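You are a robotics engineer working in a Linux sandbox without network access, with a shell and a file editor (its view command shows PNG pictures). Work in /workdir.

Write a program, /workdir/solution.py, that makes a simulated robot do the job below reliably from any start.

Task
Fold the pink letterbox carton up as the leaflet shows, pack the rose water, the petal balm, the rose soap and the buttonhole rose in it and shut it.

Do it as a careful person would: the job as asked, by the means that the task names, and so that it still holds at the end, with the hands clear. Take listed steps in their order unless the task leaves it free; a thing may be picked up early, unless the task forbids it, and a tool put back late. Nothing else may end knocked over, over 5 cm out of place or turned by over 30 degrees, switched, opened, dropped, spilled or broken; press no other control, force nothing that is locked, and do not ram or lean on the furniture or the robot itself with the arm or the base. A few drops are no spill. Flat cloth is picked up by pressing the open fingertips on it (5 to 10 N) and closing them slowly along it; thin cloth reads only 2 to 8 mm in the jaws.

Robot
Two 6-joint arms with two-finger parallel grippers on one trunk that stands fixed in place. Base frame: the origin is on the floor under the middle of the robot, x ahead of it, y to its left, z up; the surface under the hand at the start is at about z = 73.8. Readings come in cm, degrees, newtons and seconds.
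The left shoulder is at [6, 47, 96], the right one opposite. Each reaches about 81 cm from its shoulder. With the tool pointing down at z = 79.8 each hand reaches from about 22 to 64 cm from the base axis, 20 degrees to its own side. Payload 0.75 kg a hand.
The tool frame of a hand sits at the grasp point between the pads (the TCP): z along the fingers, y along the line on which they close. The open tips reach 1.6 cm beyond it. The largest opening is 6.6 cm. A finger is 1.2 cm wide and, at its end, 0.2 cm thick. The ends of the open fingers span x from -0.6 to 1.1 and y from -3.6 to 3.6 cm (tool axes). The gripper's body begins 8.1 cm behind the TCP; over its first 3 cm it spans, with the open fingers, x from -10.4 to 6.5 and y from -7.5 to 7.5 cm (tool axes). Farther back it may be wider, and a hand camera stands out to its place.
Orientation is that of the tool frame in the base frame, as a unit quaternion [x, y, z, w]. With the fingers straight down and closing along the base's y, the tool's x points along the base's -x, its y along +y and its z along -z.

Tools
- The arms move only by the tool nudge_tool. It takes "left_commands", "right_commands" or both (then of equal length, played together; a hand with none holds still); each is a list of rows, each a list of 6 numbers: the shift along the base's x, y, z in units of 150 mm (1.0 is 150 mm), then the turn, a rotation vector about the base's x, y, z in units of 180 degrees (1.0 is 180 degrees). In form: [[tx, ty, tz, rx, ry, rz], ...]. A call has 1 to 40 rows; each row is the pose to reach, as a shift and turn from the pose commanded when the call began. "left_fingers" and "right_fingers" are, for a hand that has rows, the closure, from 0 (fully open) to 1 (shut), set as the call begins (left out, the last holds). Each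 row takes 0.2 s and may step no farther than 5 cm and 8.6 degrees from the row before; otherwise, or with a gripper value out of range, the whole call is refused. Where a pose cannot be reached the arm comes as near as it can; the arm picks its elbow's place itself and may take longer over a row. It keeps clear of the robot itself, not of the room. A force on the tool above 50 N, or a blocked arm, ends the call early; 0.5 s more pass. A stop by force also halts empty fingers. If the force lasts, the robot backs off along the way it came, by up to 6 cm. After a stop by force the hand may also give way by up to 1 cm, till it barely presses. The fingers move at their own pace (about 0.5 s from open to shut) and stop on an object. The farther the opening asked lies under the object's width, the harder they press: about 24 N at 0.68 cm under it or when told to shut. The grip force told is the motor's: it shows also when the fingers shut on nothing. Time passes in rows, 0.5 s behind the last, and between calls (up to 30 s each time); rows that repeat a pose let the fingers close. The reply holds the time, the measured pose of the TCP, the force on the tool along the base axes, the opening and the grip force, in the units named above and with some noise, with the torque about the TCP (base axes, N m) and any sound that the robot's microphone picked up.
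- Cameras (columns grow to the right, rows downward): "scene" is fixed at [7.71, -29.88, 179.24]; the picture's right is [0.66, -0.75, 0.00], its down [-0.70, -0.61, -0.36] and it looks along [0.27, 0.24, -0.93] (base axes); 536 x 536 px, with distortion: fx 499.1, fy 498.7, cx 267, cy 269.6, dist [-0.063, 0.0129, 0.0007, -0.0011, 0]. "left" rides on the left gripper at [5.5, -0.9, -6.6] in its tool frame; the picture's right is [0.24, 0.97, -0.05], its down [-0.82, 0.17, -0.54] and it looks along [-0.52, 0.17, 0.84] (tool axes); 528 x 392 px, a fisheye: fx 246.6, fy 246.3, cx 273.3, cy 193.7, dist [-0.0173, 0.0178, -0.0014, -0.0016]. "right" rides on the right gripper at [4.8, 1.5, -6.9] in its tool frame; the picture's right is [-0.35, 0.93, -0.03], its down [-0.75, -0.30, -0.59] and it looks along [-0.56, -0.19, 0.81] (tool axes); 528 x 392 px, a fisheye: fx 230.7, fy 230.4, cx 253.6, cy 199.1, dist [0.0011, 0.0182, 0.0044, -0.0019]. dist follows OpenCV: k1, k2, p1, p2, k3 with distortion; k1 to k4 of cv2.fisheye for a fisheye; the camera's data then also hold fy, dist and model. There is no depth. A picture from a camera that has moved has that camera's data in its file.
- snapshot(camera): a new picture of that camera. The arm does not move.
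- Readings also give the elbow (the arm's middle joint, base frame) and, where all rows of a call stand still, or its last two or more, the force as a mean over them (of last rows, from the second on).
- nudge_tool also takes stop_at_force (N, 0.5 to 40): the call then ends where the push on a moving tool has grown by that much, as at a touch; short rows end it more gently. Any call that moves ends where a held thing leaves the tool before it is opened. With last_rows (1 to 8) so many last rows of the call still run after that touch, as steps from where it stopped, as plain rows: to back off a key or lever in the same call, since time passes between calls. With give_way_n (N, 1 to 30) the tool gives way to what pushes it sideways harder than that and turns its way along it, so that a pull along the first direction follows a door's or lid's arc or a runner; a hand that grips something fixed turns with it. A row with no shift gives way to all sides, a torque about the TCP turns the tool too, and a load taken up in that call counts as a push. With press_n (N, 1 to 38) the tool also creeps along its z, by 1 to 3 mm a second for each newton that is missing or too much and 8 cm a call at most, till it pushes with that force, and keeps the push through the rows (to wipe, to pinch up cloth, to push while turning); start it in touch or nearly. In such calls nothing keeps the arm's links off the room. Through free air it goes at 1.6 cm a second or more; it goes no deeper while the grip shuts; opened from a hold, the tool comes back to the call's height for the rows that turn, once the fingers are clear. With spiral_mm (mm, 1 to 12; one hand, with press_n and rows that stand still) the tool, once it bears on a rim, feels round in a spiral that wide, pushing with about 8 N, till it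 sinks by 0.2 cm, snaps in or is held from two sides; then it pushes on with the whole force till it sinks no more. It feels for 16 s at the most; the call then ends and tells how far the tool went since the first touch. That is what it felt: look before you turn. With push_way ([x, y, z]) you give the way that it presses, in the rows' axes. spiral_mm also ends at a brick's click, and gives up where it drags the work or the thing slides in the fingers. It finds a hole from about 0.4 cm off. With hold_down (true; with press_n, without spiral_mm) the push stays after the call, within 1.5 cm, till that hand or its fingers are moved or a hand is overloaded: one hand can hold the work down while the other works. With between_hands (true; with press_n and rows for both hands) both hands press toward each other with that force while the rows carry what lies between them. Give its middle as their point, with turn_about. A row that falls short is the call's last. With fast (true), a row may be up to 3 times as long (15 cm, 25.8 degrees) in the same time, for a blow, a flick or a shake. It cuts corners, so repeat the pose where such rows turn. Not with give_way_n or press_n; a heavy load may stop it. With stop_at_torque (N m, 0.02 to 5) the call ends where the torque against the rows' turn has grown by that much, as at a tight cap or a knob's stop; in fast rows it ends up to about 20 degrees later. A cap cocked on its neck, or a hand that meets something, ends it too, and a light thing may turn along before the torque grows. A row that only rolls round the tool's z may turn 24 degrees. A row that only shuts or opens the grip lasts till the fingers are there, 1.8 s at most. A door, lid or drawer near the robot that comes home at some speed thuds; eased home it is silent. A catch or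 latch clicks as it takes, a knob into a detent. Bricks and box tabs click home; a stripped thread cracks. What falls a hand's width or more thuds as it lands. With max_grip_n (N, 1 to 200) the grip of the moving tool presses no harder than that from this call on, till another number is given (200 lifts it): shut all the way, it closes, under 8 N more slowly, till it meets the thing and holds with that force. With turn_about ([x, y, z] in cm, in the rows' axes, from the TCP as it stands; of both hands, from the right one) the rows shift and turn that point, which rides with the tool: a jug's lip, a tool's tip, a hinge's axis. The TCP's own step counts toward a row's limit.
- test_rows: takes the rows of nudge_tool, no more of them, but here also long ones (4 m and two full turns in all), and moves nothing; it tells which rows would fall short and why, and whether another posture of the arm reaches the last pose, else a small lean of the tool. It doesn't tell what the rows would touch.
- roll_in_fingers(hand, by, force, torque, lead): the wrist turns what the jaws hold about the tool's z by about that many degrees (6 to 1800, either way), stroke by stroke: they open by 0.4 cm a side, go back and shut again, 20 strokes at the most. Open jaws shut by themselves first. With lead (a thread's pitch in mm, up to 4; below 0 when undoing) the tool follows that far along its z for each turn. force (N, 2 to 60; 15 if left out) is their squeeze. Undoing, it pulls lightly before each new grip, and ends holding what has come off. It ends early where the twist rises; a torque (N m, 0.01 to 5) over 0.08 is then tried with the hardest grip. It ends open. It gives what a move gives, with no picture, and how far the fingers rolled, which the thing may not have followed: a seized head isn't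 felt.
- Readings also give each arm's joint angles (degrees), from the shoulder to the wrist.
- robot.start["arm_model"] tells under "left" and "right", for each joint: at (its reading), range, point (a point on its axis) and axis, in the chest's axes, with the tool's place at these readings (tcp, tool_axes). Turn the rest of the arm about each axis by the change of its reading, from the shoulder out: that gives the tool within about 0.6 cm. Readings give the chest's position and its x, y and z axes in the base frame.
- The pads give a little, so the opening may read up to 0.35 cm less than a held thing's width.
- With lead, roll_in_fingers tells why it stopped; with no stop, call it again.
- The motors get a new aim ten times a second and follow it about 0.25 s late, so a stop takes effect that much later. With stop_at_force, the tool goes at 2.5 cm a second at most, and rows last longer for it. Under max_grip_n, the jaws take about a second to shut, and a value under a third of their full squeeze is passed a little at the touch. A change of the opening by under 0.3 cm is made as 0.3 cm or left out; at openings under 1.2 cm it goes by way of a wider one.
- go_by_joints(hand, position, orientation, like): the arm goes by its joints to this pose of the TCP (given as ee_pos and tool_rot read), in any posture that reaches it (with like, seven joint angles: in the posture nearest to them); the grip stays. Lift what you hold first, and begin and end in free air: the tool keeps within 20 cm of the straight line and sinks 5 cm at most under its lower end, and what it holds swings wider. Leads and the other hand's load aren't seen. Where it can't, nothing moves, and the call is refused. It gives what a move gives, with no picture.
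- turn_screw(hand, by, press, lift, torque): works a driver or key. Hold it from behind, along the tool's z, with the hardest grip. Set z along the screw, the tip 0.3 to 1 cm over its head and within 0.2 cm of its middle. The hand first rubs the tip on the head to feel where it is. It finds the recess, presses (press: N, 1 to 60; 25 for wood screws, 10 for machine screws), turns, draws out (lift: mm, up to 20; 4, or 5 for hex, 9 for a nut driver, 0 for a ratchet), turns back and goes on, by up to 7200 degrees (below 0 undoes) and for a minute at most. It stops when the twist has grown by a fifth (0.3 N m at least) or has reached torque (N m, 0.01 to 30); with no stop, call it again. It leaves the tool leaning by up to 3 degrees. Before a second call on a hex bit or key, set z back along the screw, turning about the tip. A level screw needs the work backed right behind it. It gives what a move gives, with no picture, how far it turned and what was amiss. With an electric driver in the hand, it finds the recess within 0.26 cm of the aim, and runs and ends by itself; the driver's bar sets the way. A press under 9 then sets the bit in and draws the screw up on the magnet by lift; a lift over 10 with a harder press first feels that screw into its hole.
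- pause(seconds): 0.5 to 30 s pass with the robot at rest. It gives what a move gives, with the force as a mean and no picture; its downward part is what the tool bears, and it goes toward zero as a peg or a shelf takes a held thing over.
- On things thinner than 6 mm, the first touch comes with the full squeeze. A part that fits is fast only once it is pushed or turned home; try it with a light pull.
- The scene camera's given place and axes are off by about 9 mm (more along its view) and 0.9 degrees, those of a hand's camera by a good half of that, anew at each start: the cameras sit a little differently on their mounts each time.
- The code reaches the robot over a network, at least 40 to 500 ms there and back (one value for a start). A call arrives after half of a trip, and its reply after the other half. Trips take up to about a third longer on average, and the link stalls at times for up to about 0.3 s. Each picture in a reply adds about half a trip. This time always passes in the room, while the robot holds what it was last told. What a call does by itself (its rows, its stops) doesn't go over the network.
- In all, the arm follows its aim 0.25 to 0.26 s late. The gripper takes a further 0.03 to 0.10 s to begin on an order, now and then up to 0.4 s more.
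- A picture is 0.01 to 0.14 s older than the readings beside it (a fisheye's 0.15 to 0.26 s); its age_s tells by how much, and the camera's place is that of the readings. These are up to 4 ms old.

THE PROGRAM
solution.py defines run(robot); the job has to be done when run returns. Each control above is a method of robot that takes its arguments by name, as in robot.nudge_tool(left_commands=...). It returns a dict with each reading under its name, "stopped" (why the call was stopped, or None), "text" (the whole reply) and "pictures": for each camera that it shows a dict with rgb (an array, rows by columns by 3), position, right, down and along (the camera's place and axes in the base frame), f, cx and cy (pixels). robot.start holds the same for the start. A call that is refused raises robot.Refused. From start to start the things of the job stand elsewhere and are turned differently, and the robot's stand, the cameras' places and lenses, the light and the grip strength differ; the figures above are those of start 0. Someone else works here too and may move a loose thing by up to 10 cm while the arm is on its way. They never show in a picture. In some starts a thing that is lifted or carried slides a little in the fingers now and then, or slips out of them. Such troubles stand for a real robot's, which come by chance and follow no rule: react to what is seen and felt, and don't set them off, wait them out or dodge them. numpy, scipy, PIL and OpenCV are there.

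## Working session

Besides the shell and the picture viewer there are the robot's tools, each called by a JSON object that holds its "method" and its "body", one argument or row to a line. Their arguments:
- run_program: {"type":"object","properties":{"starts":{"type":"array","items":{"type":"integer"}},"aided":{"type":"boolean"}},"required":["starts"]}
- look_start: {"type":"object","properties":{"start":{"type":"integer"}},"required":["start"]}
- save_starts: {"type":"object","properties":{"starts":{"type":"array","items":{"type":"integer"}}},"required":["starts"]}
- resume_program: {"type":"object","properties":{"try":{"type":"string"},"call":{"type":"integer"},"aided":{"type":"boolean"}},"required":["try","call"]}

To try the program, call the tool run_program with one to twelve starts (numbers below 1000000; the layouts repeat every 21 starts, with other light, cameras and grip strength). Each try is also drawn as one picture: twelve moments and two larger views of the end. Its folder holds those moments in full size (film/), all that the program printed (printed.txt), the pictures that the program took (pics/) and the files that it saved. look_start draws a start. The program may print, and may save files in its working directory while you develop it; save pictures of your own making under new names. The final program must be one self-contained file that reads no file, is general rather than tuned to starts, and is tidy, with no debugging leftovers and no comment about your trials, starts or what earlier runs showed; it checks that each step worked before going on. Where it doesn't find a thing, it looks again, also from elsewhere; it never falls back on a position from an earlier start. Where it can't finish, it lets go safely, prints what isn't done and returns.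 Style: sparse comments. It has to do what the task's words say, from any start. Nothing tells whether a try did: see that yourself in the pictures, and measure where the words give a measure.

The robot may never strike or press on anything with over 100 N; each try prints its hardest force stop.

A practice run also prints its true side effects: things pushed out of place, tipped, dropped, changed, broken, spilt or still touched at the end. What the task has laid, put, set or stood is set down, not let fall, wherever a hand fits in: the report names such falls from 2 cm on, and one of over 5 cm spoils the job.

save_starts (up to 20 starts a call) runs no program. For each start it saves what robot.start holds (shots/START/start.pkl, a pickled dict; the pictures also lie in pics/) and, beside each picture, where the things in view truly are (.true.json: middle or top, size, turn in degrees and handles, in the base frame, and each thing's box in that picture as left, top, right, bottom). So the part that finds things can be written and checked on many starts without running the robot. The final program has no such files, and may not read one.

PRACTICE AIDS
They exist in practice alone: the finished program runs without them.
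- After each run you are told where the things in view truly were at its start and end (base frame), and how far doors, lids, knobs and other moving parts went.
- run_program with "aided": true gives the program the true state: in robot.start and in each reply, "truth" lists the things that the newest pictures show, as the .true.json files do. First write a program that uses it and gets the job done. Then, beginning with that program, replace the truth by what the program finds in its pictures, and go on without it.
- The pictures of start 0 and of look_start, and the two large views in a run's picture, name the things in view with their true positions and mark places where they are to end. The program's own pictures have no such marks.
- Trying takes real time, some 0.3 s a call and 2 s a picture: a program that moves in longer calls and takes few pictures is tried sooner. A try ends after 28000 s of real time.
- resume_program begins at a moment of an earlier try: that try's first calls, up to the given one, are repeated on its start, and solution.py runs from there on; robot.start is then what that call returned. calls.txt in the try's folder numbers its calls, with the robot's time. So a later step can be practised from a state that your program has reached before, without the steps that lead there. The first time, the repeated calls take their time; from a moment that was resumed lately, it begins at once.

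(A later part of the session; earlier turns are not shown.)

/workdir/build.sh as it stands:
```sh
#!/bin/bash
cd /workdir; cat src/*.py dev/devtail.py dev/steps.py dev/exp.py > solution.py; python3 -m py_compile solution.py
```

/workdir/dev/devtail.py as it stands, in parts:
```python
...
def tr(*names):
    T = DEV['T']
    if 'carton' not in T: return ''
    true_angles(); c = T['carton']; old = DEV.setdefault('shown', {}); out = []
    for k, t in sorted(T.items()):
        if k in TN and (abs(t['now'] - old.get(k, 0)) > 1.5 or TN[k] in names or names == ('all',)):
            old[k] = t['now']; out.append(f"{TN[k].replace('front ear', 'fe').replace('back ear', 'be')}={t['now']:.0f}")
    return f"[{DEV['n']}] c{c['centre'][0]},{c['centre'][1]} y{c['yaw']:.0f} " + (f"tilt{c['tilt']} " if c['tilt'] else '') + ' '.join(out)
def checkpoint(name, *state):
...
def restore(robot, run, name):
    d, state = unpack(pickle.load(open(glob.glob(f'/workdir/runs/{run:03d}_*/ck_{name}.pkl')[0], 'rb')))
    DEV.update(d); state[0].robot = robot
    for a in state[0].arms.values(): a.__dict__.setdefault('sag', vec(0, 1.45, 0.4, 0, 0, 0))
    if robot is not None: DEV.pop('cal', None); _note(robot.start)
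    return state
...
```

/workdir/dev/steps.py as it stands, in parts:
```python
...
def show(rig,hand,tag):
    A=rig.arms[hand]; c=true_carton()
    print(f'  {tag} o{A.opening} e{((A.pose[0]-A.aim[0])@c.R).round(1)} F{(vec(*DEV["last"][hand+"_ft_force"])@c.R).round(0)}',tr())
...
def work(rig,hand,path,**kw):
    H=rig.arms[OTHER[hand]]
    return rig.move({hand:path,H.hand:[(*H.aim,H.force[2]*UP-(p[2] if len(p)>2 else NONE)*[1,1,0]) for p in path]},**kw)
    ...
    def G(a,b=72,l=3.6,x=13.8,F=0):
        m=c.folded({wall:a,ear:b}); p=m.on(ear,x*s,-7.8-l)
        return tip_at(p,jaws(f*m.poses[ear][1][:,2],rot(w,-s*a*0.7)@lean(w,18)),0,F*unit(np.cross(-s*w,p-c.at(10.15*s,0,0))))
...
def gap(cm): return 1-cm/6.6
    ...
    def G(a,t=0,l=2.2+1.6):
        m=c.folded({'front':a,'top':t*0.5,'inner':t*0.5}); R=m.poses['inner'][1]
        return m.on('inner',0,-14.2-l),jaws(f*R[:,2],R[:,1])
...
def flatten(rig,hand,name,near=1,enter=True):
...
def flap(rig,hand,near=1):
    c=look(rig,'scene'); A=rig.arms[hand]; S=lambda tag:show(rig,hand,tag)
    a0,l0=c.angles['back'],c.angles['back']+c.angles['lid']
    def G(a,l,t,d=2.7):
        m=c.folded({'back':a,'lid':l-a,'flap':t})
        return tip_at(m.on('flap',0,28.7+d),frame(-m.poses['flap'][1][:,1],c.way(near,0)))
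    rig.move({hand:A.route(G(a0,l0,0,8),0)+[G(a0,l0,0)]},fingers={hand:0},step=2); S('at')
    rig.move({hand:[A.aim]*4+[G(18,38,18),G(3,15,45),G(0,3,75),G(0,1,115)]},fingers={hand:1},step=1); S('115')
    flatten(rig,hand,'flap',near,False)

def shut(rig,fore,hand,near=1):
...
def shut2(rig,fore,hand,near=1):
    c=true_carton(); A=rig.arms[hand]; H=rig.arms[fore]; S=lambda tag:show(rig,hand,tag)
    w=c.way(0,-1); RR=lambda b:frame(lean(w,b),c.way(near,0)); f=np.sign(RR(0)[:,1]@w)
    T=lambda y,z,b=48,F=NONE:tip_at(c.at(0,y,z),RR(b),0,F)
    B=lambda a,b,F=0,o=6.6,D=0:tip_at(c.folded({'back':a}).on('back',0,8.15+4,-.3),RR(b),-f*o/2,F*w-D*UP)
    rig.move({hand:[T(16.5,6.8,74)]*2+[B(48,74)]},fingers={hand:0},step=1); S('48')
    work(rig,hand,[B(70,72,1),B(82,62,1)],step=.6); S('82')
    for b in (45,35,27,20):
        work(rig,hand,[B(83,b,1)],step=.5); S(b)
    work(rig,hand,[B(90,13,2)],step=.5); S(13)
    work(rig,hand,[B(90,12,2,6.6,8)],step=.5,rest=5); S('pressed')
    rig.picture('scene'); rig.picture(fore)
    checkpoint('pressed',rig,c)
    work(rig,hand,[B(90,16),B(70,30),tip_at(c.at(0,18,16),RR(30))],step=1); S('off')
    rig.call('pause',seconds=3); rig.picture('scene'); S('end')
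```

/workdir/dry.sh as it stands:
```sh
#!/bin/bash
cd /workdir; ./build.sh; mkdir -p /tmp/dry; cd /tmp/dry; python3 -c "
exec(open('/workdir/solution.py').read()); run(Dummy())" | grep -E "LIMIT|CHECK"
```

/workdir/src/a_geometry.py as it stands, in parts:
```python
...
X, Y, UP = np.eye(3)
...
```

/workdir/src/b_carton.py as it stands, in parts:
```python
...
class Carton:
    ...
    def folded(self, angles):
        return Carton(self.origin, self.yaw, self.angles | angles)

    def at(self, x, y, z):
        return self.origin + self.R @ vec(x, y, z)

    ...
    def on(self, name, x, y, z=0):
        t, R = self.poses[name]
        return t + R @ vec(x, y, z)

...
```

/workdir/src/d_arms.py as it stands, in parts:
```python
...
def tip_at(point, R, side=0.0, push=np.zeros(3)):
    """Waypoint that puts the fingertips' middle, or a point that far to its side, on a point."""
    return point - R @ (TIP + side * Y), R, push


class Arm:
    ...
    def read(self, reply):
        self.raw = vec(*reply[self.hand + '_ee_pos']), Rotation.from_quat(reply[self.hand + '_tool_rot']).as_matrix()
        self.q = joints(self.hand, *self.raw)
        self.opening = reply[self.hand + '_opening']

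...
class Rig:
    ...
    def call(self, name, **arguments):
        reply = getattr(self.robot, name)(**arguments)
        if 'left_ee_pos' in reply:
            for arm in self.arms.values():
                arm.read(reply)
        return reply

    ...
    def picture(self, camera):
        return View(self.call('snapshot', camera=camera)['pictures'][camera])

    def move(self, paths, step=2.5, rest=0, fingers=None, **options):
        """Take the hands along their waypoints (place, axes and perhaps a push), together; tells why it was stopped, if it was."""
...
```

```bash
cd /workdir && cat dev/devtail.py dev/exp.py dev/lib.py
```

```text
import pickle, os, time, glob
np.set_printoptions(precision=2, suppress=True, linewidth=170)
DEV = {'n': 0, 'T': {}}
_call = Rig.call
def _note(r):
    for t in r.get('truth', []) or []:
        DEV['T'][t['name'].replace('pink letterbox carton', '').strip() or 'carton'] = dict(t, n=DEV['n'])
def _devcall(self, name, **kw):
    r = _call(self, name, **kw)
    DEV['n'] += 1; _note(r)
    if 'left_ee_pos' in r: DEV['last'] = {k: v for k, v in r.items() if k not in ('truth', 'pictures')}
    if 'left_ee_pos' in r: pickle.dump((DEV['n'], name, DEV['last'], {h: (a.sent, a.aim, a.pose) for h, a in self.arms.items()}, {k: v for k, v in DEV['T'].items() if v['n'] == DEV['n']}), open('log.pkl', 'ab'))
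    extra = {k: r[k] for k in r if not k.endswith(('ee_pos','tool_rot','ft_force','moment','opening','finger_force','joint angles','elbow',"tool's z of",'chest position','chest axes')) and 'mean' not in k and k not in ('stopped', 'text', 'time_s', 'truth', 'pictures', 'taken', 'stops so far')}
    extra.update({k: r[k] for k in r if 'short' in k})
    if extra: print('  !!', DEV['n'], extra)
    if r['stopped'] and 'limit' in r['stopped'] and not DEV.get('lenient'): print('STOP', tr()); raise SystemExit
    return r
Rig.call = _devcall
TN = {'front wall': 'front', 'wall top': 'top', 'inner wall': 'inner', 'back wall': 'back', 'lid': 'lid', 'lid flap': 'flap'}
for _w, _s in (('right', '+'), ('left', '-')):
    TN.update({_w + ' side': 'side' + _s, _w + ' front ear': 'front ear' + _s, _w + ' back ear': 'back ear' + _s, _w + ' lid wing': 'wing' + _s})
def true_angles():
    T = DEV['T']; ang = {TN[k]: t['now'] for k, t in T.items() if k in TN}
    n = max(t['n'] for k, t in T.items() if k in TN); fresh = {TN[k]: t for k, t in T.items() if k in TN and t['n'] == n}
    if not ('back' in fresh and 'lid' in fresh):
        ct = T['carton']; c = Carton(vec(*ct['centre']) - HALF * UP, ct['yaw'])
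        pts = [(y, c.local(vec(*fresh[k]['pivot']))[1:]) for k, y in (('lid', 0), ('flap', 15.25), ('wing+', 7.6), ('wing-', 7.6)) if k in fresh]
        def miss(x):
            r = [(x[i] - ang[k]) * (1 if k in fresh else 0.004) for i, k in enumerate(('back', 'lid'))]
            for y, p in pts: r += [8.15 + 5.3 * cos(x[0]) + y * cos(x.sum()) - p[0], HALF + 5.3 * sin(x[0]) + y * sin(x.sum()) - p[1]]
            return r
        ang['back'], ang['lid'] = least_squares(miss, [ang['back'], ang['lid'] + 5]).x
        T['back wall']['now'], T['lid']['now'] = ang['back'], ang['lid']
    return ang
def tr(*names):
    T = DEV['T']
    if 'carton' not in T: return ''
    true_angles(); c = T['carton']; old = DEV.setdefault('shown', {}); out = []
    for k, t in sorted(T.items()):
        if k in TN and (abs(t['now'] - old.get(k, 0)) > 1.5 or TN[k] in names or names == ('all',)):
            old[k] = t['now']; out.append(f"{TN[k].replace('front ear', 'fe').replace('back ear', 'be')}={t['now']:.0f}")
    return f"[{DEV['n']}] c{c['centre'][0]},{c['centre'][1]} y{c['yaw']:.0f} " + (f"tilt{c['tilt']} " if c['tilt'] else '') + ' '.join(out)
def checkpoint(name, *state):
    rig = state[0]; robot, rig.robot = rig.robot, None
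    def pack(o):
        if isinstance(o, dict): return {k: pack(v) for k, v in o.items()}
        if isinstance(o, (list, tuple)): return type(o)(pack(v) for v in o)
        if type(o).__name__ in globals() and hasattr(o, '__dict__'): return {'__cls': type(o).__name__, **pack(o.__dict__)}
        return o
    pickle.dump(pack((DEV, state)), open(f'ck_{name}.pkl', 'wb')); rig.robot = robot
    DEV.pop('cal', None)
    print('CHECKPOINT', name, 'call', DEV['n'])
def unpack(o):
    if isinstance(o, dict):
        d = {k: unpack(v) for k, v in o.items() if k != '__cls'}
        if '__cls' not in o: return d
        c = globals()[o['__cls']]; x = c.__new__(c); x.__dict__.update(d); return x
    if isinstance(o, (list, tuple)): return type(o)(unpack(v) for v in o)
    return o
def restore(robot, run, name):
    d, state = unpack(pickle.load(open(glob.glob(f'/workdir/runs/{run:03d}_*/ck_{name}.pkl')[0], 'rb')))
    DEV.update(d); state[0].robot = robot
    for a in state[0].arms.values(): a.__dict__.setdefault('sag', vec(0, 1.45, 0.4, 0, 0, 0))
    if robot is not None: DEV.pop('cal', None); _note(robot.start)
    return state
def st(rig, c, h, *names):
    a = rig.arms[h]
    print(f"{h[0]} tip{c.local(a.tip()).round(1)} e{((a.pose[0] - a.aim[0]) @ c.R).round(1)} F{(vec(*DEV['last'][h + '_ft_force']) @ c.R).round(0)} o{a.opening}", tr(*names))
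def true_carton(c0=None):
    """Truth, moved into the calibrated frame."""
    T = DEV['T']; t = T['carton']
    def pose():
        yaw = t['yaw']; ang = true_angles(); m = Carton((*t['centre'][:2], 0), yaw, ang)
        A, B = [m.origin[:2]], [t['centre'][:2]]
        piv = {'front': (0, -8.15), 'back': (0, 8.15), 'side+': (10.15, 0), 'side-': (-10.15, 0), 'lid': (0, 13.45), 'flap': (0, 28.7), 'top': (0, -13.5), 'inner': (0, -14.2)}
        for k, v in T.items():
            if TN.get(k) in piv and v['n'] == t['n'] and (TN[k] in ('front', 'back', 'side+', 'side-') or abs(v['pivot'][2] - t['centre'][2]) < 0.5):
                A.append(m.on(TN[k], *piv[TN[k]])[:2]); B.append(v['pivot'][:2])
        A, B = np.array(A), np.array(B); a, b = A - A.mean(0), B - B.mean(0)
        d = np.clip(np.degrees((a[:, 0] * b[:, 1] - a[:, 1] * b[:, 0]).sum() / ((a * a).sum() + 30)), -.5, .5)
        return np.r_[B.mean(0) + rot(UP, d)[:2, :2] @ a[0], 0], yaw + d
    o, yaw = pose()
    if 'ref' not in DEV: DEV['ref'] = (c0.origin - o, wrap(c0.yaw - yaw))
    return Carton(o + DEV['ref'][0], yaw + DEV['ref'][1], true_angles())
_send = Rig.send
def _devsend(self, wanted, **kw):
    for h, poses in wanted.items():
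        q = np.array([joints(h, *p) for p in poses]); far = max(stretch(h, *p) for p in poses)
        jump = abs(np.diff(q, axis=0)).max() if len(q) > 1 else 0
        if far > 59.4 or q[:, 4].min() < 12 or q[:, 4].max() > 124 or abs(q[:, 5]).max() > 172 or jump > 40 or q[:, 1].max() > 69.5:
            print(f'  LIMIT {DEV["n"] + 1} {h} reach {far:.1f} lo {q.min(0).round()} hi {q.max(0).round()}')
    why = _send(self, wanted, **kw)
    if why: print('  WHY', DEV['n'], why[:110])
    if why and 'left the' not in why and not DEV.get('lenient'): raise SystemExit
    return why
Rig.send = _devsend
class Dummy:
    """Stands in for the robot in dry runs."""
    start = {}
    def __getattr__(self, name):
        return lambda **kw: {'stopped': None}
_picture = Rig.picture
Rig.picture = lambda self, camera: self.scene if isinstance(self.robot, Dummy) else _picture(self, camera)
def run(robot):
    rig,c=restore(robot,64,'pressed'); fore,hand,near='left','right',1
    c=true_carton(); A=rig.arms[hand]; H=rig.arms[fore]; S=lambda tag:show(rig,hand,tag)
    w=c.way(0,-1); RR=lambda b:frame(lean(w,b),c.way(near,0)); f=np.sign(RR(0)[:,1]@w)
    T=lambda y,z,b=48,F=NONE:tip_at(c.at(0,y,z),RR(b),0,F)
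    B=lambda a,b,F=0,o=6.6,D=0:tip_at(c.folded({'back':a}).on('back',0,8.15+4,-.3),RR(b),-f*o/2,F*w-D*UP)
    print(tr('all'))
    rig.move({fore:[T(-10,4,-50),T(-10,7,-50),T(-5.8,7,-45),T(-5.8,5.3,-45)]},step=1); show(rig,fore,'on')
    for F in (8,16,28):
        rig.move({fore:T(-5.8,5.3,-45,-F*UP)},rest=5); show(rig,fore,F)
    rig.move({fore:T(-5.8,5.3,-45,-15*UP)})
    rig.move({hand:B(90,12,10,6.6,4)},rest=5); S('back pushed')
    rig.call('pause',seconds=30)
    rig.move({hand:[B(90,20),B(70,30),tip_at(c.at(0,18,16),RR(30))]},step=.5); S('off'); print(tr('all'))
    rig.picture(hand)
    checkpoint('front',rig,c)
    for z in (5.3,5.8,6.3,7,8):
        rig.move({fore:T(-5.8,z,-45)},step=.3,rest=3); show(rig,fore,z)
import glob as _g
for _f in sorted(_g.glob('/workdir/src/*.py')): exec(compile(open(_f).read(),_f,'exec'))
from util import loadpic,truths,start,save,grid,lastrun,pickle,json,glob,os
def overlay(view,carton,scale=1,col=(0,255,0)):
    im=cv2.resize(view.rgb.astype(np.uint8),None,fx=scale,fy=scale,interpolation=cv2.INTER_CUBIC)
    for p in (view.project(carton.edges()[0])+0.5)*scale-0.5:
        if abs(p).max()<5000: cv2.circle(im,(int(round(p[0])),int(round(p[1]))),0 if scale==1 else 1,col,-1)
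    return im
exec(open('/workdir/dev/devtail.py').read())

def log(run):
    f=open(glob.glob(f'/workdir/runs/{run:03d}_*/log.pkl')[0] if isinstance(run,int) else f'/workdir/runs/{run}/log.pkl','rb'); out=[]
    while True:
        try: out.append(pickle.load(f))
        except EOFError: return out
```

```bash
cd /workdir && cat src/c_blank.py src/e_calibrate.py src/g_grips.py; awk '/^def true_gift/,/^def shut\(/' runs/063_start14/solution.py | head -70; echo ------; awk '/^def run/,0' runs/059_start14/solution.py
```

```text
# ---------------------------------------------------------------- finding the flat blank

def robot_mask(view):
    """Where the picture shows the black robot or nothing."""
    red = cv2.blur(view.rgb[..., 0], (3, 3))
    dark = (red < 0.3 * np.percentile(red, 97)).astype(np.uint8)
    size = 11 if view.fisheye else 5
    return cv2.dilate(cv2.morphologyEx(dark, cv2.MORPH_OPEN, np.ones((size, size))), np.ones((size - 2, size - 2)))


def find_blank(view, table):
    """Coarse pose of the blank, by matching its outline with a top view of the table."""
    xs, ys = np.arange(-10, 100, 0.5), np.arange(-85, 85, 0.5)
    ground = np.stack([*np.meshgrid(xs, ys), np.full((len(ys), len(xs)), table)], -1)
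    pixels = view.project(ground)
    top = np.log(sample(cv2.GaussianBlur(view.rgb, (0, 0), 1), pixels) + 12)
    seen = cv2.erode(1 - sample(robot_mask(view), pixels, 1, True), np.ones((7, 7)))
    tone = cv2.GaussianBlur(top @ np.float32([1, -2, 1.6]), (0, 0), 1)
    slope = np.dstack([cv2.Sobel(tone, cv2.CV_32F, 1, 0), cv2.Sobel(tone, cv2.CV_32F, 0, 1)])
    slope *= (seen / np.maximum(np.linalg.norm(slope, axis=2), 0.6))[..., None]
    best = (-1, None)
    for yaw in range(0, 360, 2):
        R = rot(UP, yaw)
        cell = np.round(2 * EDGE_AT[~EDGE_CREASE] @ R.T).astype(int) + 72
        pattern = np.zeros((145, 145, 2), np.float32)
        np.add.at(pattern, (cell[:, 1], cell[:, 0]), -(EDGE_OUT[~EDGE_CREASE] @ R.T)[:, :2])
        _, score, _, (i, j) = cv2.minMaxLoc(cv2.matchTemplate(slope, pattern, cv2.TM_CCORR) / len(cell))
        if score > best[0]:
            best = (score, Carton((xs[i + 72], ys[j + 72], table), yaw))
    return best


def fit_camera(view, carton, about, start=np.zeros(6), spans=(30, 30, 20, 12, 8, 5, 3, 3)):
    """Shift and turn of the camera that lay the flat blank's outline on the picture, its information and its support."""
    tone = cv2.GaussianBlur(view.rgb @ np.float32([0.3, 0, 0.7]), (0, 0), 0.7)
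    mask = robot_mask(view)
    P, N, _ = (a[~EDGE_CREASE] for a in carton.edges())
    prior = np.diag(np.repeat([1.5, 4.0], 3) ** -2.0)
    x = start.copy()
    for span in spans:
        cam = view.moved(x[:3], x[3:], about)
        Q = P + UP * HALF * np.where(((cam.p - P) * N).sum(1) > 0, -1, 1)[:, None]
        uv = cam.project(Q)
        n = (cam.project(Q + 0.05 * np.cross(UP, N)) - uv)[:, ::-1] * [1, -1]
        n /= np.linalg.norm(n, axis=1, keepdims=True) + 1e-9
        n *= np.sign(((cam.project(Q + 0.05 * N) - uv) * n).sum(1))[:, None]
        s = np.arange(-span - 1, span + 1.01, 0.5)
        line = uv[:, None] + s[:, None] * n[:, None]
        profile, hidden = sample(tone, line), sample(mask, line, 1, True) > 0
        drop = (profile[:, :-4] - profile[:, 4:]) * ~(hidden[:, :-4] | hidden[:, 4:])
        k = (drop * np.exp(-0.5 * (s[2:-2] / span) ** 2)).argmax(1).clip(1, len(s) - 6)
        a, b, c = (drop[np.arange(len(k)), k + j] for j in (-1, 0, 1))
        found = uv + n * (s[k + 2] + 0.5 * np.clip(0.5 * (a - c) / np.minimum(a - 2 * b + c, -1e-3), -1, 1))[:, None]
        ok = b > 0.07 * np.percentile(tone, 97)

        def miss(x):
            return ((view.moved(x[:3], x[3:], about).project(Q[ok]) - found[ok]) * n[ok]).sum(1)

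        for _ in range(3):
            r = miss(x)
            J = np.stack([(miss(x + 1e-3 * e) - r) / 1e-3 for e in np.eye(6)], 1)
            w = 1 / (max(0.6, span / 5) ** 2 + r * r)
            information = J.T @ (J * w[:, None]) + prior
            x = x - np.linalg.solve(information, J.T @ (w * r) + prior @ x)
    visible = ~hidden[:, len(s) // 2]
    return x, information, (abs(miss(x)) < 1.5).sum() / max(visible.sum(), 100)


# ---------------------------------------------------------------- calibration

def hand_axes(hand, p, z, roll=0):
    """Tool axes with the fingers along z; at roll 0 the hand camera is on the shoulder's side."""
    return frame(z, rot(UP, roll) @ ((shoulder(hand) - p) * [1, 1, 0]))


def parked(hand):
    return vec(30, 45 * SIDE[hand], 106), DOWN


def survey_poses(hand, carton):
    middle = carton.at(0, 6, 0)
    for ahead, aside, height, out, across, roll in (
            (-2, 10, 22, 10, 0, 0), (-8, 10, 13, -10, 20, 60), (2, 8, 12, 15, 25, 110), (-6, -4, 12, 38, 5, 70),
            (4, 0, 13, 40, -15, 10), (-8, -2, 11, 30, -25, -50), (0, 6, 12, 25, -20, -110), (2, 16, 13, -5, -15, -70),
            (-8, 6, 10, 20, 15, -40), (-4, 12, 9, 5, -25, 30)):
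        p = middle + vec(ahead, aside * SIDE[hand], height)
        p[0] = max(p[0], 32)
        way = unit((p - shoulder(hand)) * [1, 1, 0])
        R = hand_axes(hand, p, rot(way, across * SIDE[hand]) @ lean(way, out), roll * SIDE[hand])
        yield p - way * max(0, stretch(hand, p, R) - 57), R


def solve_calibration(rig, blank, sights):
    """Fit both arms' offsets, their cameras' mounts and the blank's place to the camera poses seen against the blank."""
    def apply(x):
        for k, arm in enumerate(rig.arms.values()):
            arm.offsets, arm.shift, arm.mount = np.split(x[4 + 15 * k:19 + 15 * k], [6, 9])
        return Carton(blank.origin + x[:3], blank.yaw + x[3])

    def misses(x):
        carton, rows = apply(x), []
        for hand, q, tool_p, tool_R, weight in sights:
            arm = rig.arms[hand]
            _, _, p, R = arm_chain(hand, q + arm.offsets)
            shift = p + arm.shift + R @ arm.mount[:3] - carton.at(*tool_p)
            rows.append(weight @ np.r_[shift, turn_of(R @ turn(arm.mount[3:]) @ (carton.R @ tool_R).T)])
        return np.r_[np.concatenate(rows), x / spread]

    spread = np.r_[[5] * 4, ([0.5, 0.5, 0.5, 3, 3, 3] + [0.4] * 3 + [0.7] * 3 + [0.5] * 3) * 2]
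    fit = least_squares(misses, np.zeros(34), loss='soft_l1')
    print(fit.x[:4], fit.x[4:19], fit.x[19:], np.linalg.norm(fit.fun[:-34].reshape(-1, 6), axis=1).round(1), sep='\n')  # dev
    return apply(fit.x)


def calibrate(rig):
    """Find the blank and calibrate the arms and all three cameras against it."""
    for hand in HANDS:
        rig.go(hand, parked(hand))
    scene = rig.picture('scene')
    score, blank = find_blank(scene, 74.2)
    if score < 0.25:
        raise Failed('the flat carton is not to be seen')
    x, _, _ = fit_camera(scene, blank, blank.origin, spans=(8, 8, 5, 3, 3))
    scene = scene.moved(x[:3], x[3:], blank.origin)
    sights, carton = [], blank
    for hand, arm in rig.arms.items():
        for k, pose in enumerate(survey_poses(hand, blank)):
            rig.move({hand: pose}, step=4, rest=1)
            view = rig.picture(hand)
            guess = arm.true_view(view)
            R = guess.R @ view.R.T
            start = np.r_[guess.p - R @ (view.p - arm.raw[0]) - arm.raw[0], turn_of(R)]
            x, information, support = fit_camera(view, carton, arm.raw[0], start)
            for nudge in np.r_[np.eye(6)[:2], -np.eye(6)[:2]] * 2.5:
                if support < 0.7:
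                    x, information, support = max((x, information, support), fit_camera(view, carton, arm.raw[0], start + nudge),
                                                  key=lambda fit: fit[2])
            DEV.setdefault('cal', []).append((hand, view, arm.raw, arm.sent, arm.going.copy(), x, support, arm.opening))  # dev
            if support > 0.6:
                weight = np.linalg.cholesky(np.linalg.inv(np.linalg.inv(information) + np.diag(np.repeat([0.06, 0.15], 3) ** 2))).T
                sights.append((hand, arm.q, carton.local(arm.raw[0] + x[:3]), carton.R.T @ turn(x[3:]) @ arm.raw[1], weight))
            if sights and k in (0, 2, 5, 9):
                carton = solve_calibration(rig, blank, sights)
        rig.move({hand: parked(hand)}, step=4)
    rig.scene = scene.moved(carton.origin - blank.origin, UP * (carton.yaw - blank.yaw), blank.origin)
    return carton


# ---------------------------------------------------------------- planning how the gifts are taken and laid

# name: length, width, height, grip force
GIFTS = {'rose water': (7.4, 3.2, 2.6, 12), 'rose soap': (5.8, 3.6, 2.2, 10), 'petal balm': (5.1, 5.1, 2.4, 12),
         'buttonhole rose': (12.0, 0.8, 4.0, 6)}
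WATER, SOAP, BALM, ROSE = GIFTS


def arrangements():
    """Ways to lay the gifts out in the carton: for each its X, Y and the direction of its length."""
    for y in (1, -1):
        for x in (1, -1):
            yield {WATER: (5.4 * x, 0.2 - 2.0 * y, 90), SOAP: (-5.2 * x, 0.2 - 2.6 * y, 90), BALM: (0.2 * x, 0.2 - 2.0 * y, 0),
                   ROSE: (-0.6 * x, 0.2 + 3.8 * y, 90 - 90 * x)}


def gripper_points(opening):
    """Points on the outside of the fingers, the gripper's body and its camera, in the tool frame."""
    fingers = [(0.27 + x * (0.5 + 0.12 * up), y * (opening / 2 + 0.2 + 0.36 * up), 1.6 - up)
               for up in (0, 2, 4, 5, 6, 8) for x in (-1, 1) for y in (-1, 1)]
    return np.array(fingers + [(0, 7.5, -8.1), (0, -7.5, -8.1), (-10.4, 0, -9), (7.5, 2.5, -6), (7.5, -2.5, -6)])


def strain(hand, p, R):
    """How far a pose lies beyond what the arm does with ease."""
    q = joints(hand, p, R)
    body = p + gripper_points(6)[-5:] @ R.T
    platform = np.minimum(20.5 - body[:, 0], 87 - body[:, 2]).max()
    return (max(0, stretch(hand, p, R) - 57.5) + max(0, 19 - stretch(hand, p, R)) + max(0, platform)
            + 0.2 * (max(0, 18 - q[4]) + max(0, q[4] - 120) + max(0, abs(q[5]) - 165)))


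def gripping(name, middle, R):
    """Pose of the tool that holds a gift whose middle is over this point of the surface."""
    height, beyond = (1.9, 1.1) if name == ROSE else (1.3, 0.65 - 0.9 * abs(R[2, 1]))
    return tip_at(middle + height * UP + beyond * R[:, 2], R)[:2]


def plan_grip(name, middle, along, carton, slot):
    """The cheapest way to take a gift to its slot: cost, hand, tool axes where it lies and tool axes in the carton."""
    spot, best = carton.at(*slot[:2], 0.45), (np.inf,)
    outside = gripper_points(GIFTS[name][1] + 1)
    for hand in HANDS:
        for pitch, roll in [(p, r) for r in (0, 10, -10, 20, -20, 30, -30) for p in sorted(range(-48, 49, 8), key=abs)]:
            held = rot(X, roll) @ rot(Y, pitch) @ DOWN
            cost = abs(pitch) + (1.5 if name == ROSE else 4) * abs(roll)
            if cost >= best[0]:
                continue
            for flip in (0, 180):
                lay = rot(UP, carton.yaw + slot[2] + flip) @ held
                p = gripping(name, spot, lay)[0]
                x, y, z = carton.local(p + outside @ lay.T).T
                rubs = max(0, np.minimum(6 - z, np.maximum(abs(x) - 9.6, abs(y - 0.2) - 7.1)).max())
                takes = [rot(UP, along + flip + a) @ held for a in range(0, 360, {BALM: 20, ROSE: 360}.get(name, 180))]
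                efforts = [100 * strain(hand, *gripping(name, middle + 4 * UP, R)) + abs(joints(hand, middle, R)[5]) / 30 for R in takes]
                total = cost + min(efforts) + 100 * (rubs + strain(hand, p + 5 * UP, lay))
                if total < best[0]:
                    best = (total, hand, takes[np.argmin(efforts)], lay)
    return best


def true_gift(name,table):
    t=DEV['T'][name]; p=vec(*t['centre'])+DEV['ref'][0]; p[2]=table
    a=t['yaw']-90*(name==ROSE)
    return p,a+180*(name==ROSE and cos(a)<0)
def pack(rig):
    c=look(rig,'scene')
    slots=min(arrangements(),key=lambda A:sum(plan_grip(n,*true_gift(n,c.origin[2]),c,A[n])[0] for n in GIFTS))
    for name in (WATER,SOAP,BALM,ROSE):
        c=true_carton(); p,a=true_gift(name,c.origin[2]); q=c.at(*slots[name][:2],.45)
        _,hand,take,lay=plan_grip(name,p,a,c,slots[name]); A=rig.arms[hand]; S=lambda tag:show(rig,hand,tag)
        rig.move({hand:A.route(gripping(name,p+6*UP,take),p[2]+14)},fingers={hand:gap(3.5 if name==ROSE else 6.6)},step=4,max_grip_n=200); rig.settle(hand)
        rig.picture(hand)
        rig.move({hand:gripping(name,p,take)},step=1.2)
        rig.move({hand:[A.aim]*8},fingers={hand:1},max_grip_n=GIFTS[name][3]); S('grip'); w=A.opening
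        rig.move({hand:A.route(gripping(name,q+7*UP,lay),p[2]+12)},step=2.5); S('over'); rig.settle(hand)
        rig.picture(hand)
        rig.move({hand:gripping(name,q,lay)},step=1); S('down')
        rig.move({hand:[A.aim]*3+[gripping(name,q+11*UP,lay)]},fingers={hand:gap(w+1)},step=1.5,max_grip_n=200)
        rig.picture(hand); t=DEV['T'][name]; print(name,slots[name],true_carton().local(vec(*t['centre'])+DEV['ref'][0]*[1,1,0]),round(t['yaw']-c.yaw),t['tilt'])
        park(rig,hand)
def park(rig,*hands):
    for hand in hands:
        A=rig.arms[hand]
        rig.move({hand:[A.aim]+A.route(parked(hand),92)},step=4)
def run(robot):
    rig,c=restore(robot,62,'packed')
    shut(rig,'left','right')
------
def run(robot):
    rig,c=restore(robot,53,'rolled')
    L=rig.arms['left']
    rig.move({'left':(*L.aim,-20*UP)},rest=5,max_grip_n=10); show(rig,'left','press')
    goal=Carton((42.5,2,c.origin[2]),168)
    drag(rig,'left',goal)
    if isinstance(robot,Dummy):
        global true_carton
        true_carton=lambda:goal.folded({'back':36,'lid':20})
    for s in (1,-1): ear_in(rig,'right','back',s)
    rig.move({'right':(rig.arms['right'].aim[0]+vec(0,-12,12),rig.arms['right'].aim[1])})
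    rig.move({'left':(*L.aim,3*UP)})
    rig.move({'left':[L.aim]*2+[(L.aim[0]+7*UP,L.aim[1])]},fingers={'left':gap(2.5)})
    c=true_carton()
    hold(rig,'left',c.at(0,0,0),frame(lean(c.way(-.4,1),22),c.way(1,0)),30)
    checkpoint('held',rig,c)
    lift_lid(rig,'right')
    checkpoint('lifted',rig,c)
    for n in ('wing+','wing-'):
        tuck(rig,'right',n)
        checkpoint(n,rig,c)
    flap(rig,'right')
    checkpoint('flap',rig,c)
```

```bash
cd /workdir && awk '/^def true_gift/,/^def run\(/' runs/063_start14/solution.py | sed '$d' >> dev/steps.py && tail -5 dev/steps.py && awk '/^def run/,0' runs/060_start14/solution.py && cat runs/060_start14/printed.txt && cat runs/064_start14/printed.txt && python3 -c "
import json,glob
for t in json.load(open(glob.glob('shots/14/pics/*scene.true.json')[0])):
    if 'carton' in t['name']: print({k:v for k,v in t.items() if k not in ('box','pivot','axis')})
" | cut -c1-260 | head -8
```

```text
        park(rig,hand)
def park(rig,*hands):
    for hand in hands:
        A=rig.arms[hand]
        rig.move({hand:[A.aim]+A.route(parked(hand),92)},step=4)
def run(robot):
    rig,c=restore(robot,59,'lifted')
    for s in (1,-1): wing(rig,'right',s)
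    checkpoint('wings',rig,c)
    flap(rig,'right')
    for n in ('wing-','wing+'): flatten(rig,'right',n)
    checkpoint('flap',rig,c)
    raise_back(rig,'right')
    checkpoint('back',rig,c)
    shut(rig,'left','right')
  at o6.6 e[0.1 0.  0.2] F[2. 7. 1.] [145] c42.7,1.5 y168 lid=23
  125 o0.19 e[ 0.1 -0.2  0.1] F[ 5.  5. -1.] [147] c42.7,1.5 y168 back=33 lid=28 wing+=124
  off o1.97 e[0.  0.1 0.6] F[-2. -5. -1.] [149] c42.7,1.6 y168 back=37 lid=23 wing+=67
  at o6.58 e[-0.   0.1 -0.1] F[-2. -1.  3.] [151] c42.7,1.6 y168 
  125 o0.19 e[ 0.1 -0.1 -0.1] F[ -9. -11.  -4.] [153] c42.6,1.5 y168 wing-=125 lid=25
  off o1.97 e[-0.  -0.   0.1] F[ 1.  0. -5.] [155] c42.6,1.6 y168 wing-=75 lid=23
CHECKPOINT wings call 155
  at o6.6 e[-0.   0.1  0.1] F[-1. -1.  4.] [157] c42.6,1.6 y168 
  115 o0.19 e[-0.1  0.1  0.1] F[ 5. 10.  2.] [158] c42.7,1.6 y168 back=0 lid=2 flap=114
  flat o6.0 e[-0.2  0.1  0.3] F[-6. -6. -0.] [159] c42.7,1.6 y168 wing-=68 lid=-0 flap=167
  off o6.0 e[ 0.  -0.1  0.3] F[-4. -7. -3.] [160] c42.7,1.6 y168 lid=6 flap=96
  in o6.0 e[-0.1  0.   0.1] F[-1. -2.  4.] [161] c42.7,1.6 y168 lid=3
  flat o6.0 e[-0.3 -0.2  0.1] F[4. 4. 4.] [162] c42.7,1.6 y168 wing-=168 lid=-0
  off o6.0 e[-0.2 -0.   0.3] F[ 0. -0. -5.] [163] c42.7,1.6 y168 wing-=97 lid=6
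  in o6.0 e[-0.2 -0.   0.2] F[-3. -2.  2.] [164] c42.7,1.6 y168 lid=3
  flat o6.0 e[-0.1 -0.3  0.4] F[-5. -5.  0.] [165] c42.8,1.7 y169 lid=0 wing+=162
  off o6.0 e[-0.1 -0.1  0.3] F[ 1.  1. -6.] [166] c42.8,1.7 y169 lid=6 wing+=93
CHECKPOINT flap call 166
  under o0.0 e[-0.5  0.5  0.1] F[ 7. 12. 10.] [168] c42.8,1.7 y169 
  lid up o0.0 e[-0.1  0.   0.1] F[5. 7. 4.] [169] c42.9,1.8 y169 back=34 lid=46
  wall up o0.0 e[ 0.  -0.1 -0. ] F[4. 9. 3.] [170] c42.9,1.8 y169 back=86 lid=31 be+=89
  off o0.0 e[-0.3 -0.2  0.4] F[-5. -3. -7.] [171] c42.9,1.8 y169 back=40 be+=87
CHECKPOINT back call 171
  behind o0.0 e[-0.2 -0.   0.2] F[5. 5. 4.] [174] c42.0,2.1 y171 back=46 lid=34
  wall up o0.0 e[-0.  -0.1  0.1] F[3. 8. 4.] [175] c42.0,1.3 y169 tilt17 back=43 front=90 lid=32
  2.2 o2.16 e[-0.3  0.2  0.1] F[ 2. 11. -4.] [176] c42.4,1.8 y169 tilt24 
  4.4 o4.44 e[ 0.1 -0.4  0.5] F[ 2.  3. -4.] [177] c41.8,1.1 y169 tilt38 inner=99
  6.6 o6.6 e[ 0.2 -0.4  0.3] F[ 0.  3. -6.] [178] c41.7,1.3 y169 tilt46 
  40 o6.6 e[ 0.2 -0.4  0.3] F[5. 8. 2.] [179] c41.5,1.8 y168 tilt55 
  25 o6.58 e[-0.3 -0.3  0.8] F[ 4. 13.  5.] [180] c41.7,2.6 y168 tilt62 back=74 be+=89
  12 o6.58 e[-1.  -0.4  2. ] F[ 3. 18. 14.] [181] c42.2,4.0 y168 tilt68 back=90 flap=104
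  pressed o6.6 e[-1.   0.1  1.3] F[ 5. 24. 19.] [182] c42.3,4.4 y169 tilt66 flap=101
  off o6.6 e[-0.  -0.   0.4] F[-7. -7. -2.] [185] c41.2,2.6 y170 back=46
  end o6.6 e[-0.   0.   0.4] F[-6. -5. -2.] [187] c41.2,2.6 y170 flap=96
  pinch o0.84 e[ 0.1  0.  -0.2] F[-3.  1.  5.] [225] c42.6,1.9 y169 
  under o0.0 e[-0.3  0.2  0.1] F[4. 7. 5.] [226] c42.7,2.0 y169 
  lid up o0.0 e[-0.1  0.   0.1] F[5. 6. 4.] [227] c42.8,2.1 y169 back=34 lid=46
  wall 86 o0.0 e[-0.1  0.  -0.1] F[4. 8. 4.] [228] c42.8,2.1 y169 back=82 lid=33 be+=89
  back o0.0 e[-0.1 -0.2  0.4] F[-4. -4. -7.] [229] c42.7,2.0 y169 back=34 lid=30
  stop o0.0 e[ 0.  -0.1 -0.1] F[ 7. -2.  4.] [232] c42.7,1.9 y169 be+=87
CHECKPOINT stop call 232
  48 o6.58 e[-0.2 -0.   0.2] F[5. 6. 5.] [233] c42.8,2.2 y169 back=61 lid=47
  82 o6.58 e[-0.2  0.   0.2] F[ 1.  4. -5.] [234] c42.8,2.2 y169 back=77 be+=89
  45 o6.55 e[-0.1 -0.2  0.4] F[-0.  1. -4.] [235] c42.8,2.2 y169 back=84 lid=57
  35 o6.58 e[-0.1 -0.1  0.4] F[6. 7. 4.] [236] c42.8,2.2 y169 lid=67
  27 o6.58 e[-0.1 -0.1  0.4] F[5. 7. 3.] [237] c42.8,2.2 y169 back=86 be-=90 lid=74
  20 o6.58 e[-0.1 -0.2  0.4] F[6. 9. 3.] [238] c42.8,2.2 y169 back=89 lid=79
  13 o6.55 e[-0.  -0.2  0.3] F[ 6. 12.  3.] [239] c42.8,2.2 y169 back=90 lid=86
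  pressed o6.6 e[ 0.1 -0.  -0.2] F[5. 9. 7.] [240] c42.6,2.0 y169 lid=92
CHECKPOINT pressed call 242
  off o6.55 e[-0.1  0.   0.4] F[-6. -6. -2.] [243] c42.6,1.9 y169 back=50 lid=51
  end o6.55 e[-0.1  0.   0.4] F[-7. -6. -2.] [245] c42.6,1.9 y169 Traceback (most recent call last):
  File "<string>", line 4, in <module>
    if 'carton' in t['name']: print({k:v for k,v in t.items() if k not in ('box','pivot','axis')})
                   ~^^^^^^^^
TypeError: string indices must be integers, not 'str'
```

```bash
cd /workdir && python3 - <<'E'
s=open('dev/steps.py').read()
s=s.replace("""    flatten(rig,hand,'flap',near,False)
""","""    rig.move({hand:[G(0,2,70)]},step=1)
    rig.move({hand:[A.aim]*2+[G(0,2,70,10)]},fingers={hand:gap(3)}); S('off')
""").replace("G(0,3,75),G(0,1,115)]","G(0,3,75),G(0,1,100)]")
a=s.index("    for b in (45,35,27,20):"); b=s.index("def true_gift")
s=s[:a]+"""    work(rig,hand,[B(84,45,1),B(85,31,0)],step=.5); S(31)
    checkpoint('ajar',rig,c)
    def P(phi,t,off=0,d=2.2):
        m=c.folded({'back':86+(24-phi)/5,'lid':94-phi-(24-phi)/5,'flap':t})
        return tip_at(m.on('flap',0,28.7+d,-.35-off),RR(-55))
    rig.move({fore:[T(-11,5,-50),T(-12,10,-55),P(24,55,1),P(24,65),P(24,90),P(24,112)]},step=.8); show(rig,fore,'flap')
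    rig.move({fore:[P(18,110),P(13,104,0,2)],hand:[B(86,26),B(87,21)]},step=.4); show(rig,fore,'in')
    rig.move({fore:[T(-9,7.5,-55)]},step=1); show(rig,fore,'off')
    rig.move({fore:[T(-9,11,-45),T(-5.5,10.5,-45),T(-5.8,5.5,-45),T(-5.8,5.5,-45,-6*UP)]},step=.8); show(rig,fore,'down')
    checkpoint('pressed',rig,c)
    rig.move({hand:[B(70,30),tip_at(c.at(0,18,16),RR(30))]},step=1); S('off')
    rig.move({fore:[T(-5.8,5.8,-45),T(-6,8,-45),T(-10,14,-45)]},step=.8); show(rig,fore,'off')
    rig.call('pause',seconds=10); rig.picture('scene'); S('end'); print(tr('all'))
"""+s[b:]
open('dev/steps.py','w').write(s)
E
cat > dev/exp.py <<'E'
def run(robot):
    rig,c=restore(robot,60,'wings')
    flap(rig,'right')
    for n in ('wing-','wing+'): flatten(rig,'right',n)
    checkpoint('flap',rig,c)
    shut(rig,'left','right')
E
./dry.sh
```

```text
CHECKPOINT flap call 165
CHECKPOINT stop call 173
CHECKPOINT ajar call 176
CHECKPOINT pressed call 180
```

{"method": "resume_program", "body": {
  "try": "060_start14",
  "call": 155,
  "aided": true
}}

```text
start 14: the program ran to its end; ended at 536 s after 32 calls; force stops 0; side effects: none; picture: runs/066_start14/film.png
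truly, at the start (base frame, cm): pink letterbox carton middle [42.5, 0.4, 74.3], turned -178.0 degrees; rose water middle [43.6, 39.8, 75.5], turned 146.0 degrees; pink letterbox carton inside top [42.5, 0.3, 74.5], turned -178.0 degrees; petal balm middle [62.7, 25.8, 75.4], turned -16.0 degrees; rose soap middle [39.6, -45.1, 75.3], turned 66.0 degrees; buttonhole rose middle [39.2, -37.1, 76.2], turned 78.0 degrees; pink letterbox carton right front ear middle [29.3, 10.7, 74.3], turned to -0.0 degrees (shut 90.0, open 0.0); pink letterbox carton front wall middle [42.1, 11.2, 74.3], turned to -0.0 degrees (shut 90.0, open 0.0); pink letterbox carton wall top middle [42.0, 14.2, 74.3], turned to -0.0 degrees (shut 90.0, open 0.0); pink letterbox carton right side middle [29.7, 0.0, 74.3], turned to 0.0 degrees (shut 90.0, open 0.0); pink letterbox carton inner wall middle [41.9, 17.2, 74.3], turned to -0.0 degrees (shut 90.0, open 0.0); pink letterbox carton right back ear middle [30.1, -10.8, 74.3], turned to 0.0 degrees (shut 90.0, open 0.0); pink letterbox carton right lid wing middle [31.5, -21.4, 74.3], turned to 0.0 degrees (shut 90.0, open 0.0); pink letterbox carton back wall middle [42.9, -10.4, 74.3], turned to -0.0 degrees (shut 90.0, open 0.0); pink letterbox carton lid middle [43.2, -20.7, 74.3], turned to 0.0 degrees (shut 90.0, open 0.0); pink letterbox carton left front ear middle [54.9, 11.6, 74.3], turned to -0.0 degrees (shut 90.0, open 0.0)
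truly, at the end (base frame, cm): pink letterbox carton middle [42.8, 1.8, 74.3], turned 170.0 degrees; rose water middle [43.6, 39.8, 75.5], turned 146.0 degrees; pink letterbox carton inside top [42.8, 1.6, 74.5], turned 170.0 degrees; petal balm middle [62.7, 25.8, 75.4], turned -16.0 degrees; rose soap middle [39.6, -45.1, 75.3], turned 66.0 degrees; buttonhole rose middle [39.8, -34.9, 76.5], turned -70.0 degrees; pink letterbox carton wall top middle [44.3, 9.5, 79.7], turned to 80.2 degrees (shut 90.0, open 0.0); pink letterbox carton front wall middle [44.3, 9.8, 77.0], turned to 89.5 degrees (shut 90.0, open 0.0); pink letterbox carton inner wall middle [44.2, 9.1, 77.1], turned to 98.9 degrees (shut 90.0, open 0.0); pink letterbox carton right front ear middle [37.1, 10.8, 77.0], turned to 89.6 degrees (shut 90.0, open 0.0); pink letterbox carton lid middle [39.0, -19.0, 75.2], turned to 5.4 degrees (shut 90.0, open 0.0); pink letterbox carton left lid wing middle [48.2, -20.8, 77.2], turned to 99.5 degrees (shut 90.0, open 0.0); pink letterbox carton right lid wing middle [29.7, -17.4, 77.2], turned to 97.0 degrees (shut 90.0, open 0.0); pink letterbox carton lid flap middle [37.4, -28.1, 77.4], turned to 36.1 degrees (shut 90.0, open 0.0); pink letterbox carton back wall middle [40.9, -8.9, 74.4], turned to 0.4 degrees (shut 90.0, open 0.0); pink letterbox carton left side middle [52.9, -0.1, 77.0], turned to 88.8 degrees (shut 90.0, open 0.0)
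truly, parts that move: pink letterbox carton right front ear turns from 90 (shut) to 0 (open) degrees: -0 at the start, -0 to 89.7 on the way, 89.6 at the end; pink letterbox carton front wall turns from 90 (shut) to 0 (open) degrees: -0 at the start, -0 to 89.5 on the way, 89.5 at the end; pink letterbox carton wall top turns from 90 (shut) to 0 (open) degrees: -0 at the start, -0 to 80.7 on the way, 80.2 at the end; pink letterbox carton right side turns from 90 (shut) to 0 (open) degrees: 0 at the start, 0 to 89.7 on the way, 89.6 at the end; pink letterbox carton inner wall turns from 90 (shut) to 0 (open) degrees: -0 at the start, -0 to 99.7 on the way, 98.9 at the end; pink letterbox carton right back ear turns from 90 (shut) to 0 (open) degrees: 0 at the start, 0 to 86.8 on the way, 86.4 at the end; pink letterbox carton right lid wing turns from 90 (shut) to 0 (open) degrees: 0 at the start, 0 to 168.6 on the way, 97 at the end; pink letterbox carton back wall turns from 90 (shut) to 0 (open) degrees: -0 at the start, -0 to 39.8 on the way, 0.4 at the end
  at o6.6 e[-0.1  0.   0.2] F[-2.  0.  4.] [157] c42.6,1.6 y168 wing-=68
  115 o0.19 e[-0.2  0.1  0.2] F[6. 8. 2.] [158] c42.7,1.6 y168 back=-0 lid=2 flap=99
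  off o2.98 e[-0.1 -0.1  0.5] F[ 0.  1. -6.] [160] c42.7,1.6 y168 back=2 lid=10 flap=48
  in o5.98 e[ 0.1 -0.1  0.1] F[-1. -2.  3.] [161] c42.7,1.6 y168 back=-0 lid=2
  flat o6.0 e[-0.2  0.  -0. ] F[4. 5. 9.] [162] c42.7,1.6 y168 wing-=172 lid=-0
  off o5.98 e[-0.1 -0.   0.3] F[ 0.  2. -5.] [163] c42.7,1.6 y168 wing-=100 lid=5
  in o5.98 e[-0.1 -0.   0.1] F[-1. -3.  2.] [164] c42.7,1.6 y168 lid=3
  flat o5.98 e[ 0.  -0.1  0.1] F[-5. -6. -0.] [165] c42.8,1.6 y169 lid=0 wing+=169
  off o5.98 e[-0.2 -0.1  0.3] F[ 0.  1. -6.] [166] c42.8,1.6 y169 lid=5 wing+=97
CHECKPOINT flap call 166
  pinch o0.84 e[-0.  -0.1 -0.1] F[ 0. -1.  4.] [169] c42.7,1.7 y169 back=2
  under o0.0 e[-1.1  0.3  1.4] F[ 9. 13. 30.] [170] c42.8,1.8 y169 back=0 lid=1 flap=35
  lid up o0.0 e[-0.3  0.1  0.1] F[4. 9. 6.] [171] c43.0,2.0 y169 lid=5
  wall 86 o0.0 e[ 0.1 -0.2  0.2] F[4. 5. 5.] [172] c42.9,1.8 y170 
  back o0.0 e[-0.2 -0.1  0.4] F[-5. -5. -7.] [173] c42.8,1.7 y170 
  stop o0.0 e[-0.1 -0.  -0. ] F[ 7. -4.  3.] [176] c42.8,1.7 y170 inner=99
CHECKPOINT stop call 176
  48 o6.58 e[ 0.   0.  -0.1] F[5. 5. 4.] [177] c42.8,1.7 y170 
  82 o6.58 e[ 0.  -0.1  0.3] F[ 1.  1. -5.] [178] c42.8,1.7 y170 
  31 o6.58 e[ 0. -0. -0.] F[7. 8. 2.] [179] c42.8,1.7 y170 
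CHECKPOINT ajar call 179
  flap o0.0 e[-0.1 -0.  -0.1] F[ 7. -3.  3.] [180] c42.8,1.7 y170 
  in o0.0 e[ 0.  -0.1 -0.1] F[-1.  1.  3.] [181] c42.8,1.7 y170 
  off o0.0 e[-0.  -0.1 -0. ] F[-10.   3.  -5.] [182] c42.8,1.7 y170 
  down o0.0 e[ 0.2 -0.2 -0.5] F[-1.  1.  6.] [183] c42.8,1.8 y170 
CHECKPOINT pressed call 183
  off o6.58 e[-0.1 -0.1  0.3] F[-6. -6. -2.] [184] c42.8,1.8 y170 
  off o0.0 e[-0.  -0.1 -0. ] F[-10.   4.  -4.] [185] c42.8,1.8 y170 
  end o6.58 e[-0.  -0.1  0.3] F[-8. -7. -2.] [187] c42.8,1.8 y170 
[187] c42.8,1.8 y170 back=0 front=90 inner=99 be-=91 fe-=90 wing-=100 side-=89 lid=5 flap=36 be+=86 fe+=90 wing+=97 side+=90 top=80
```

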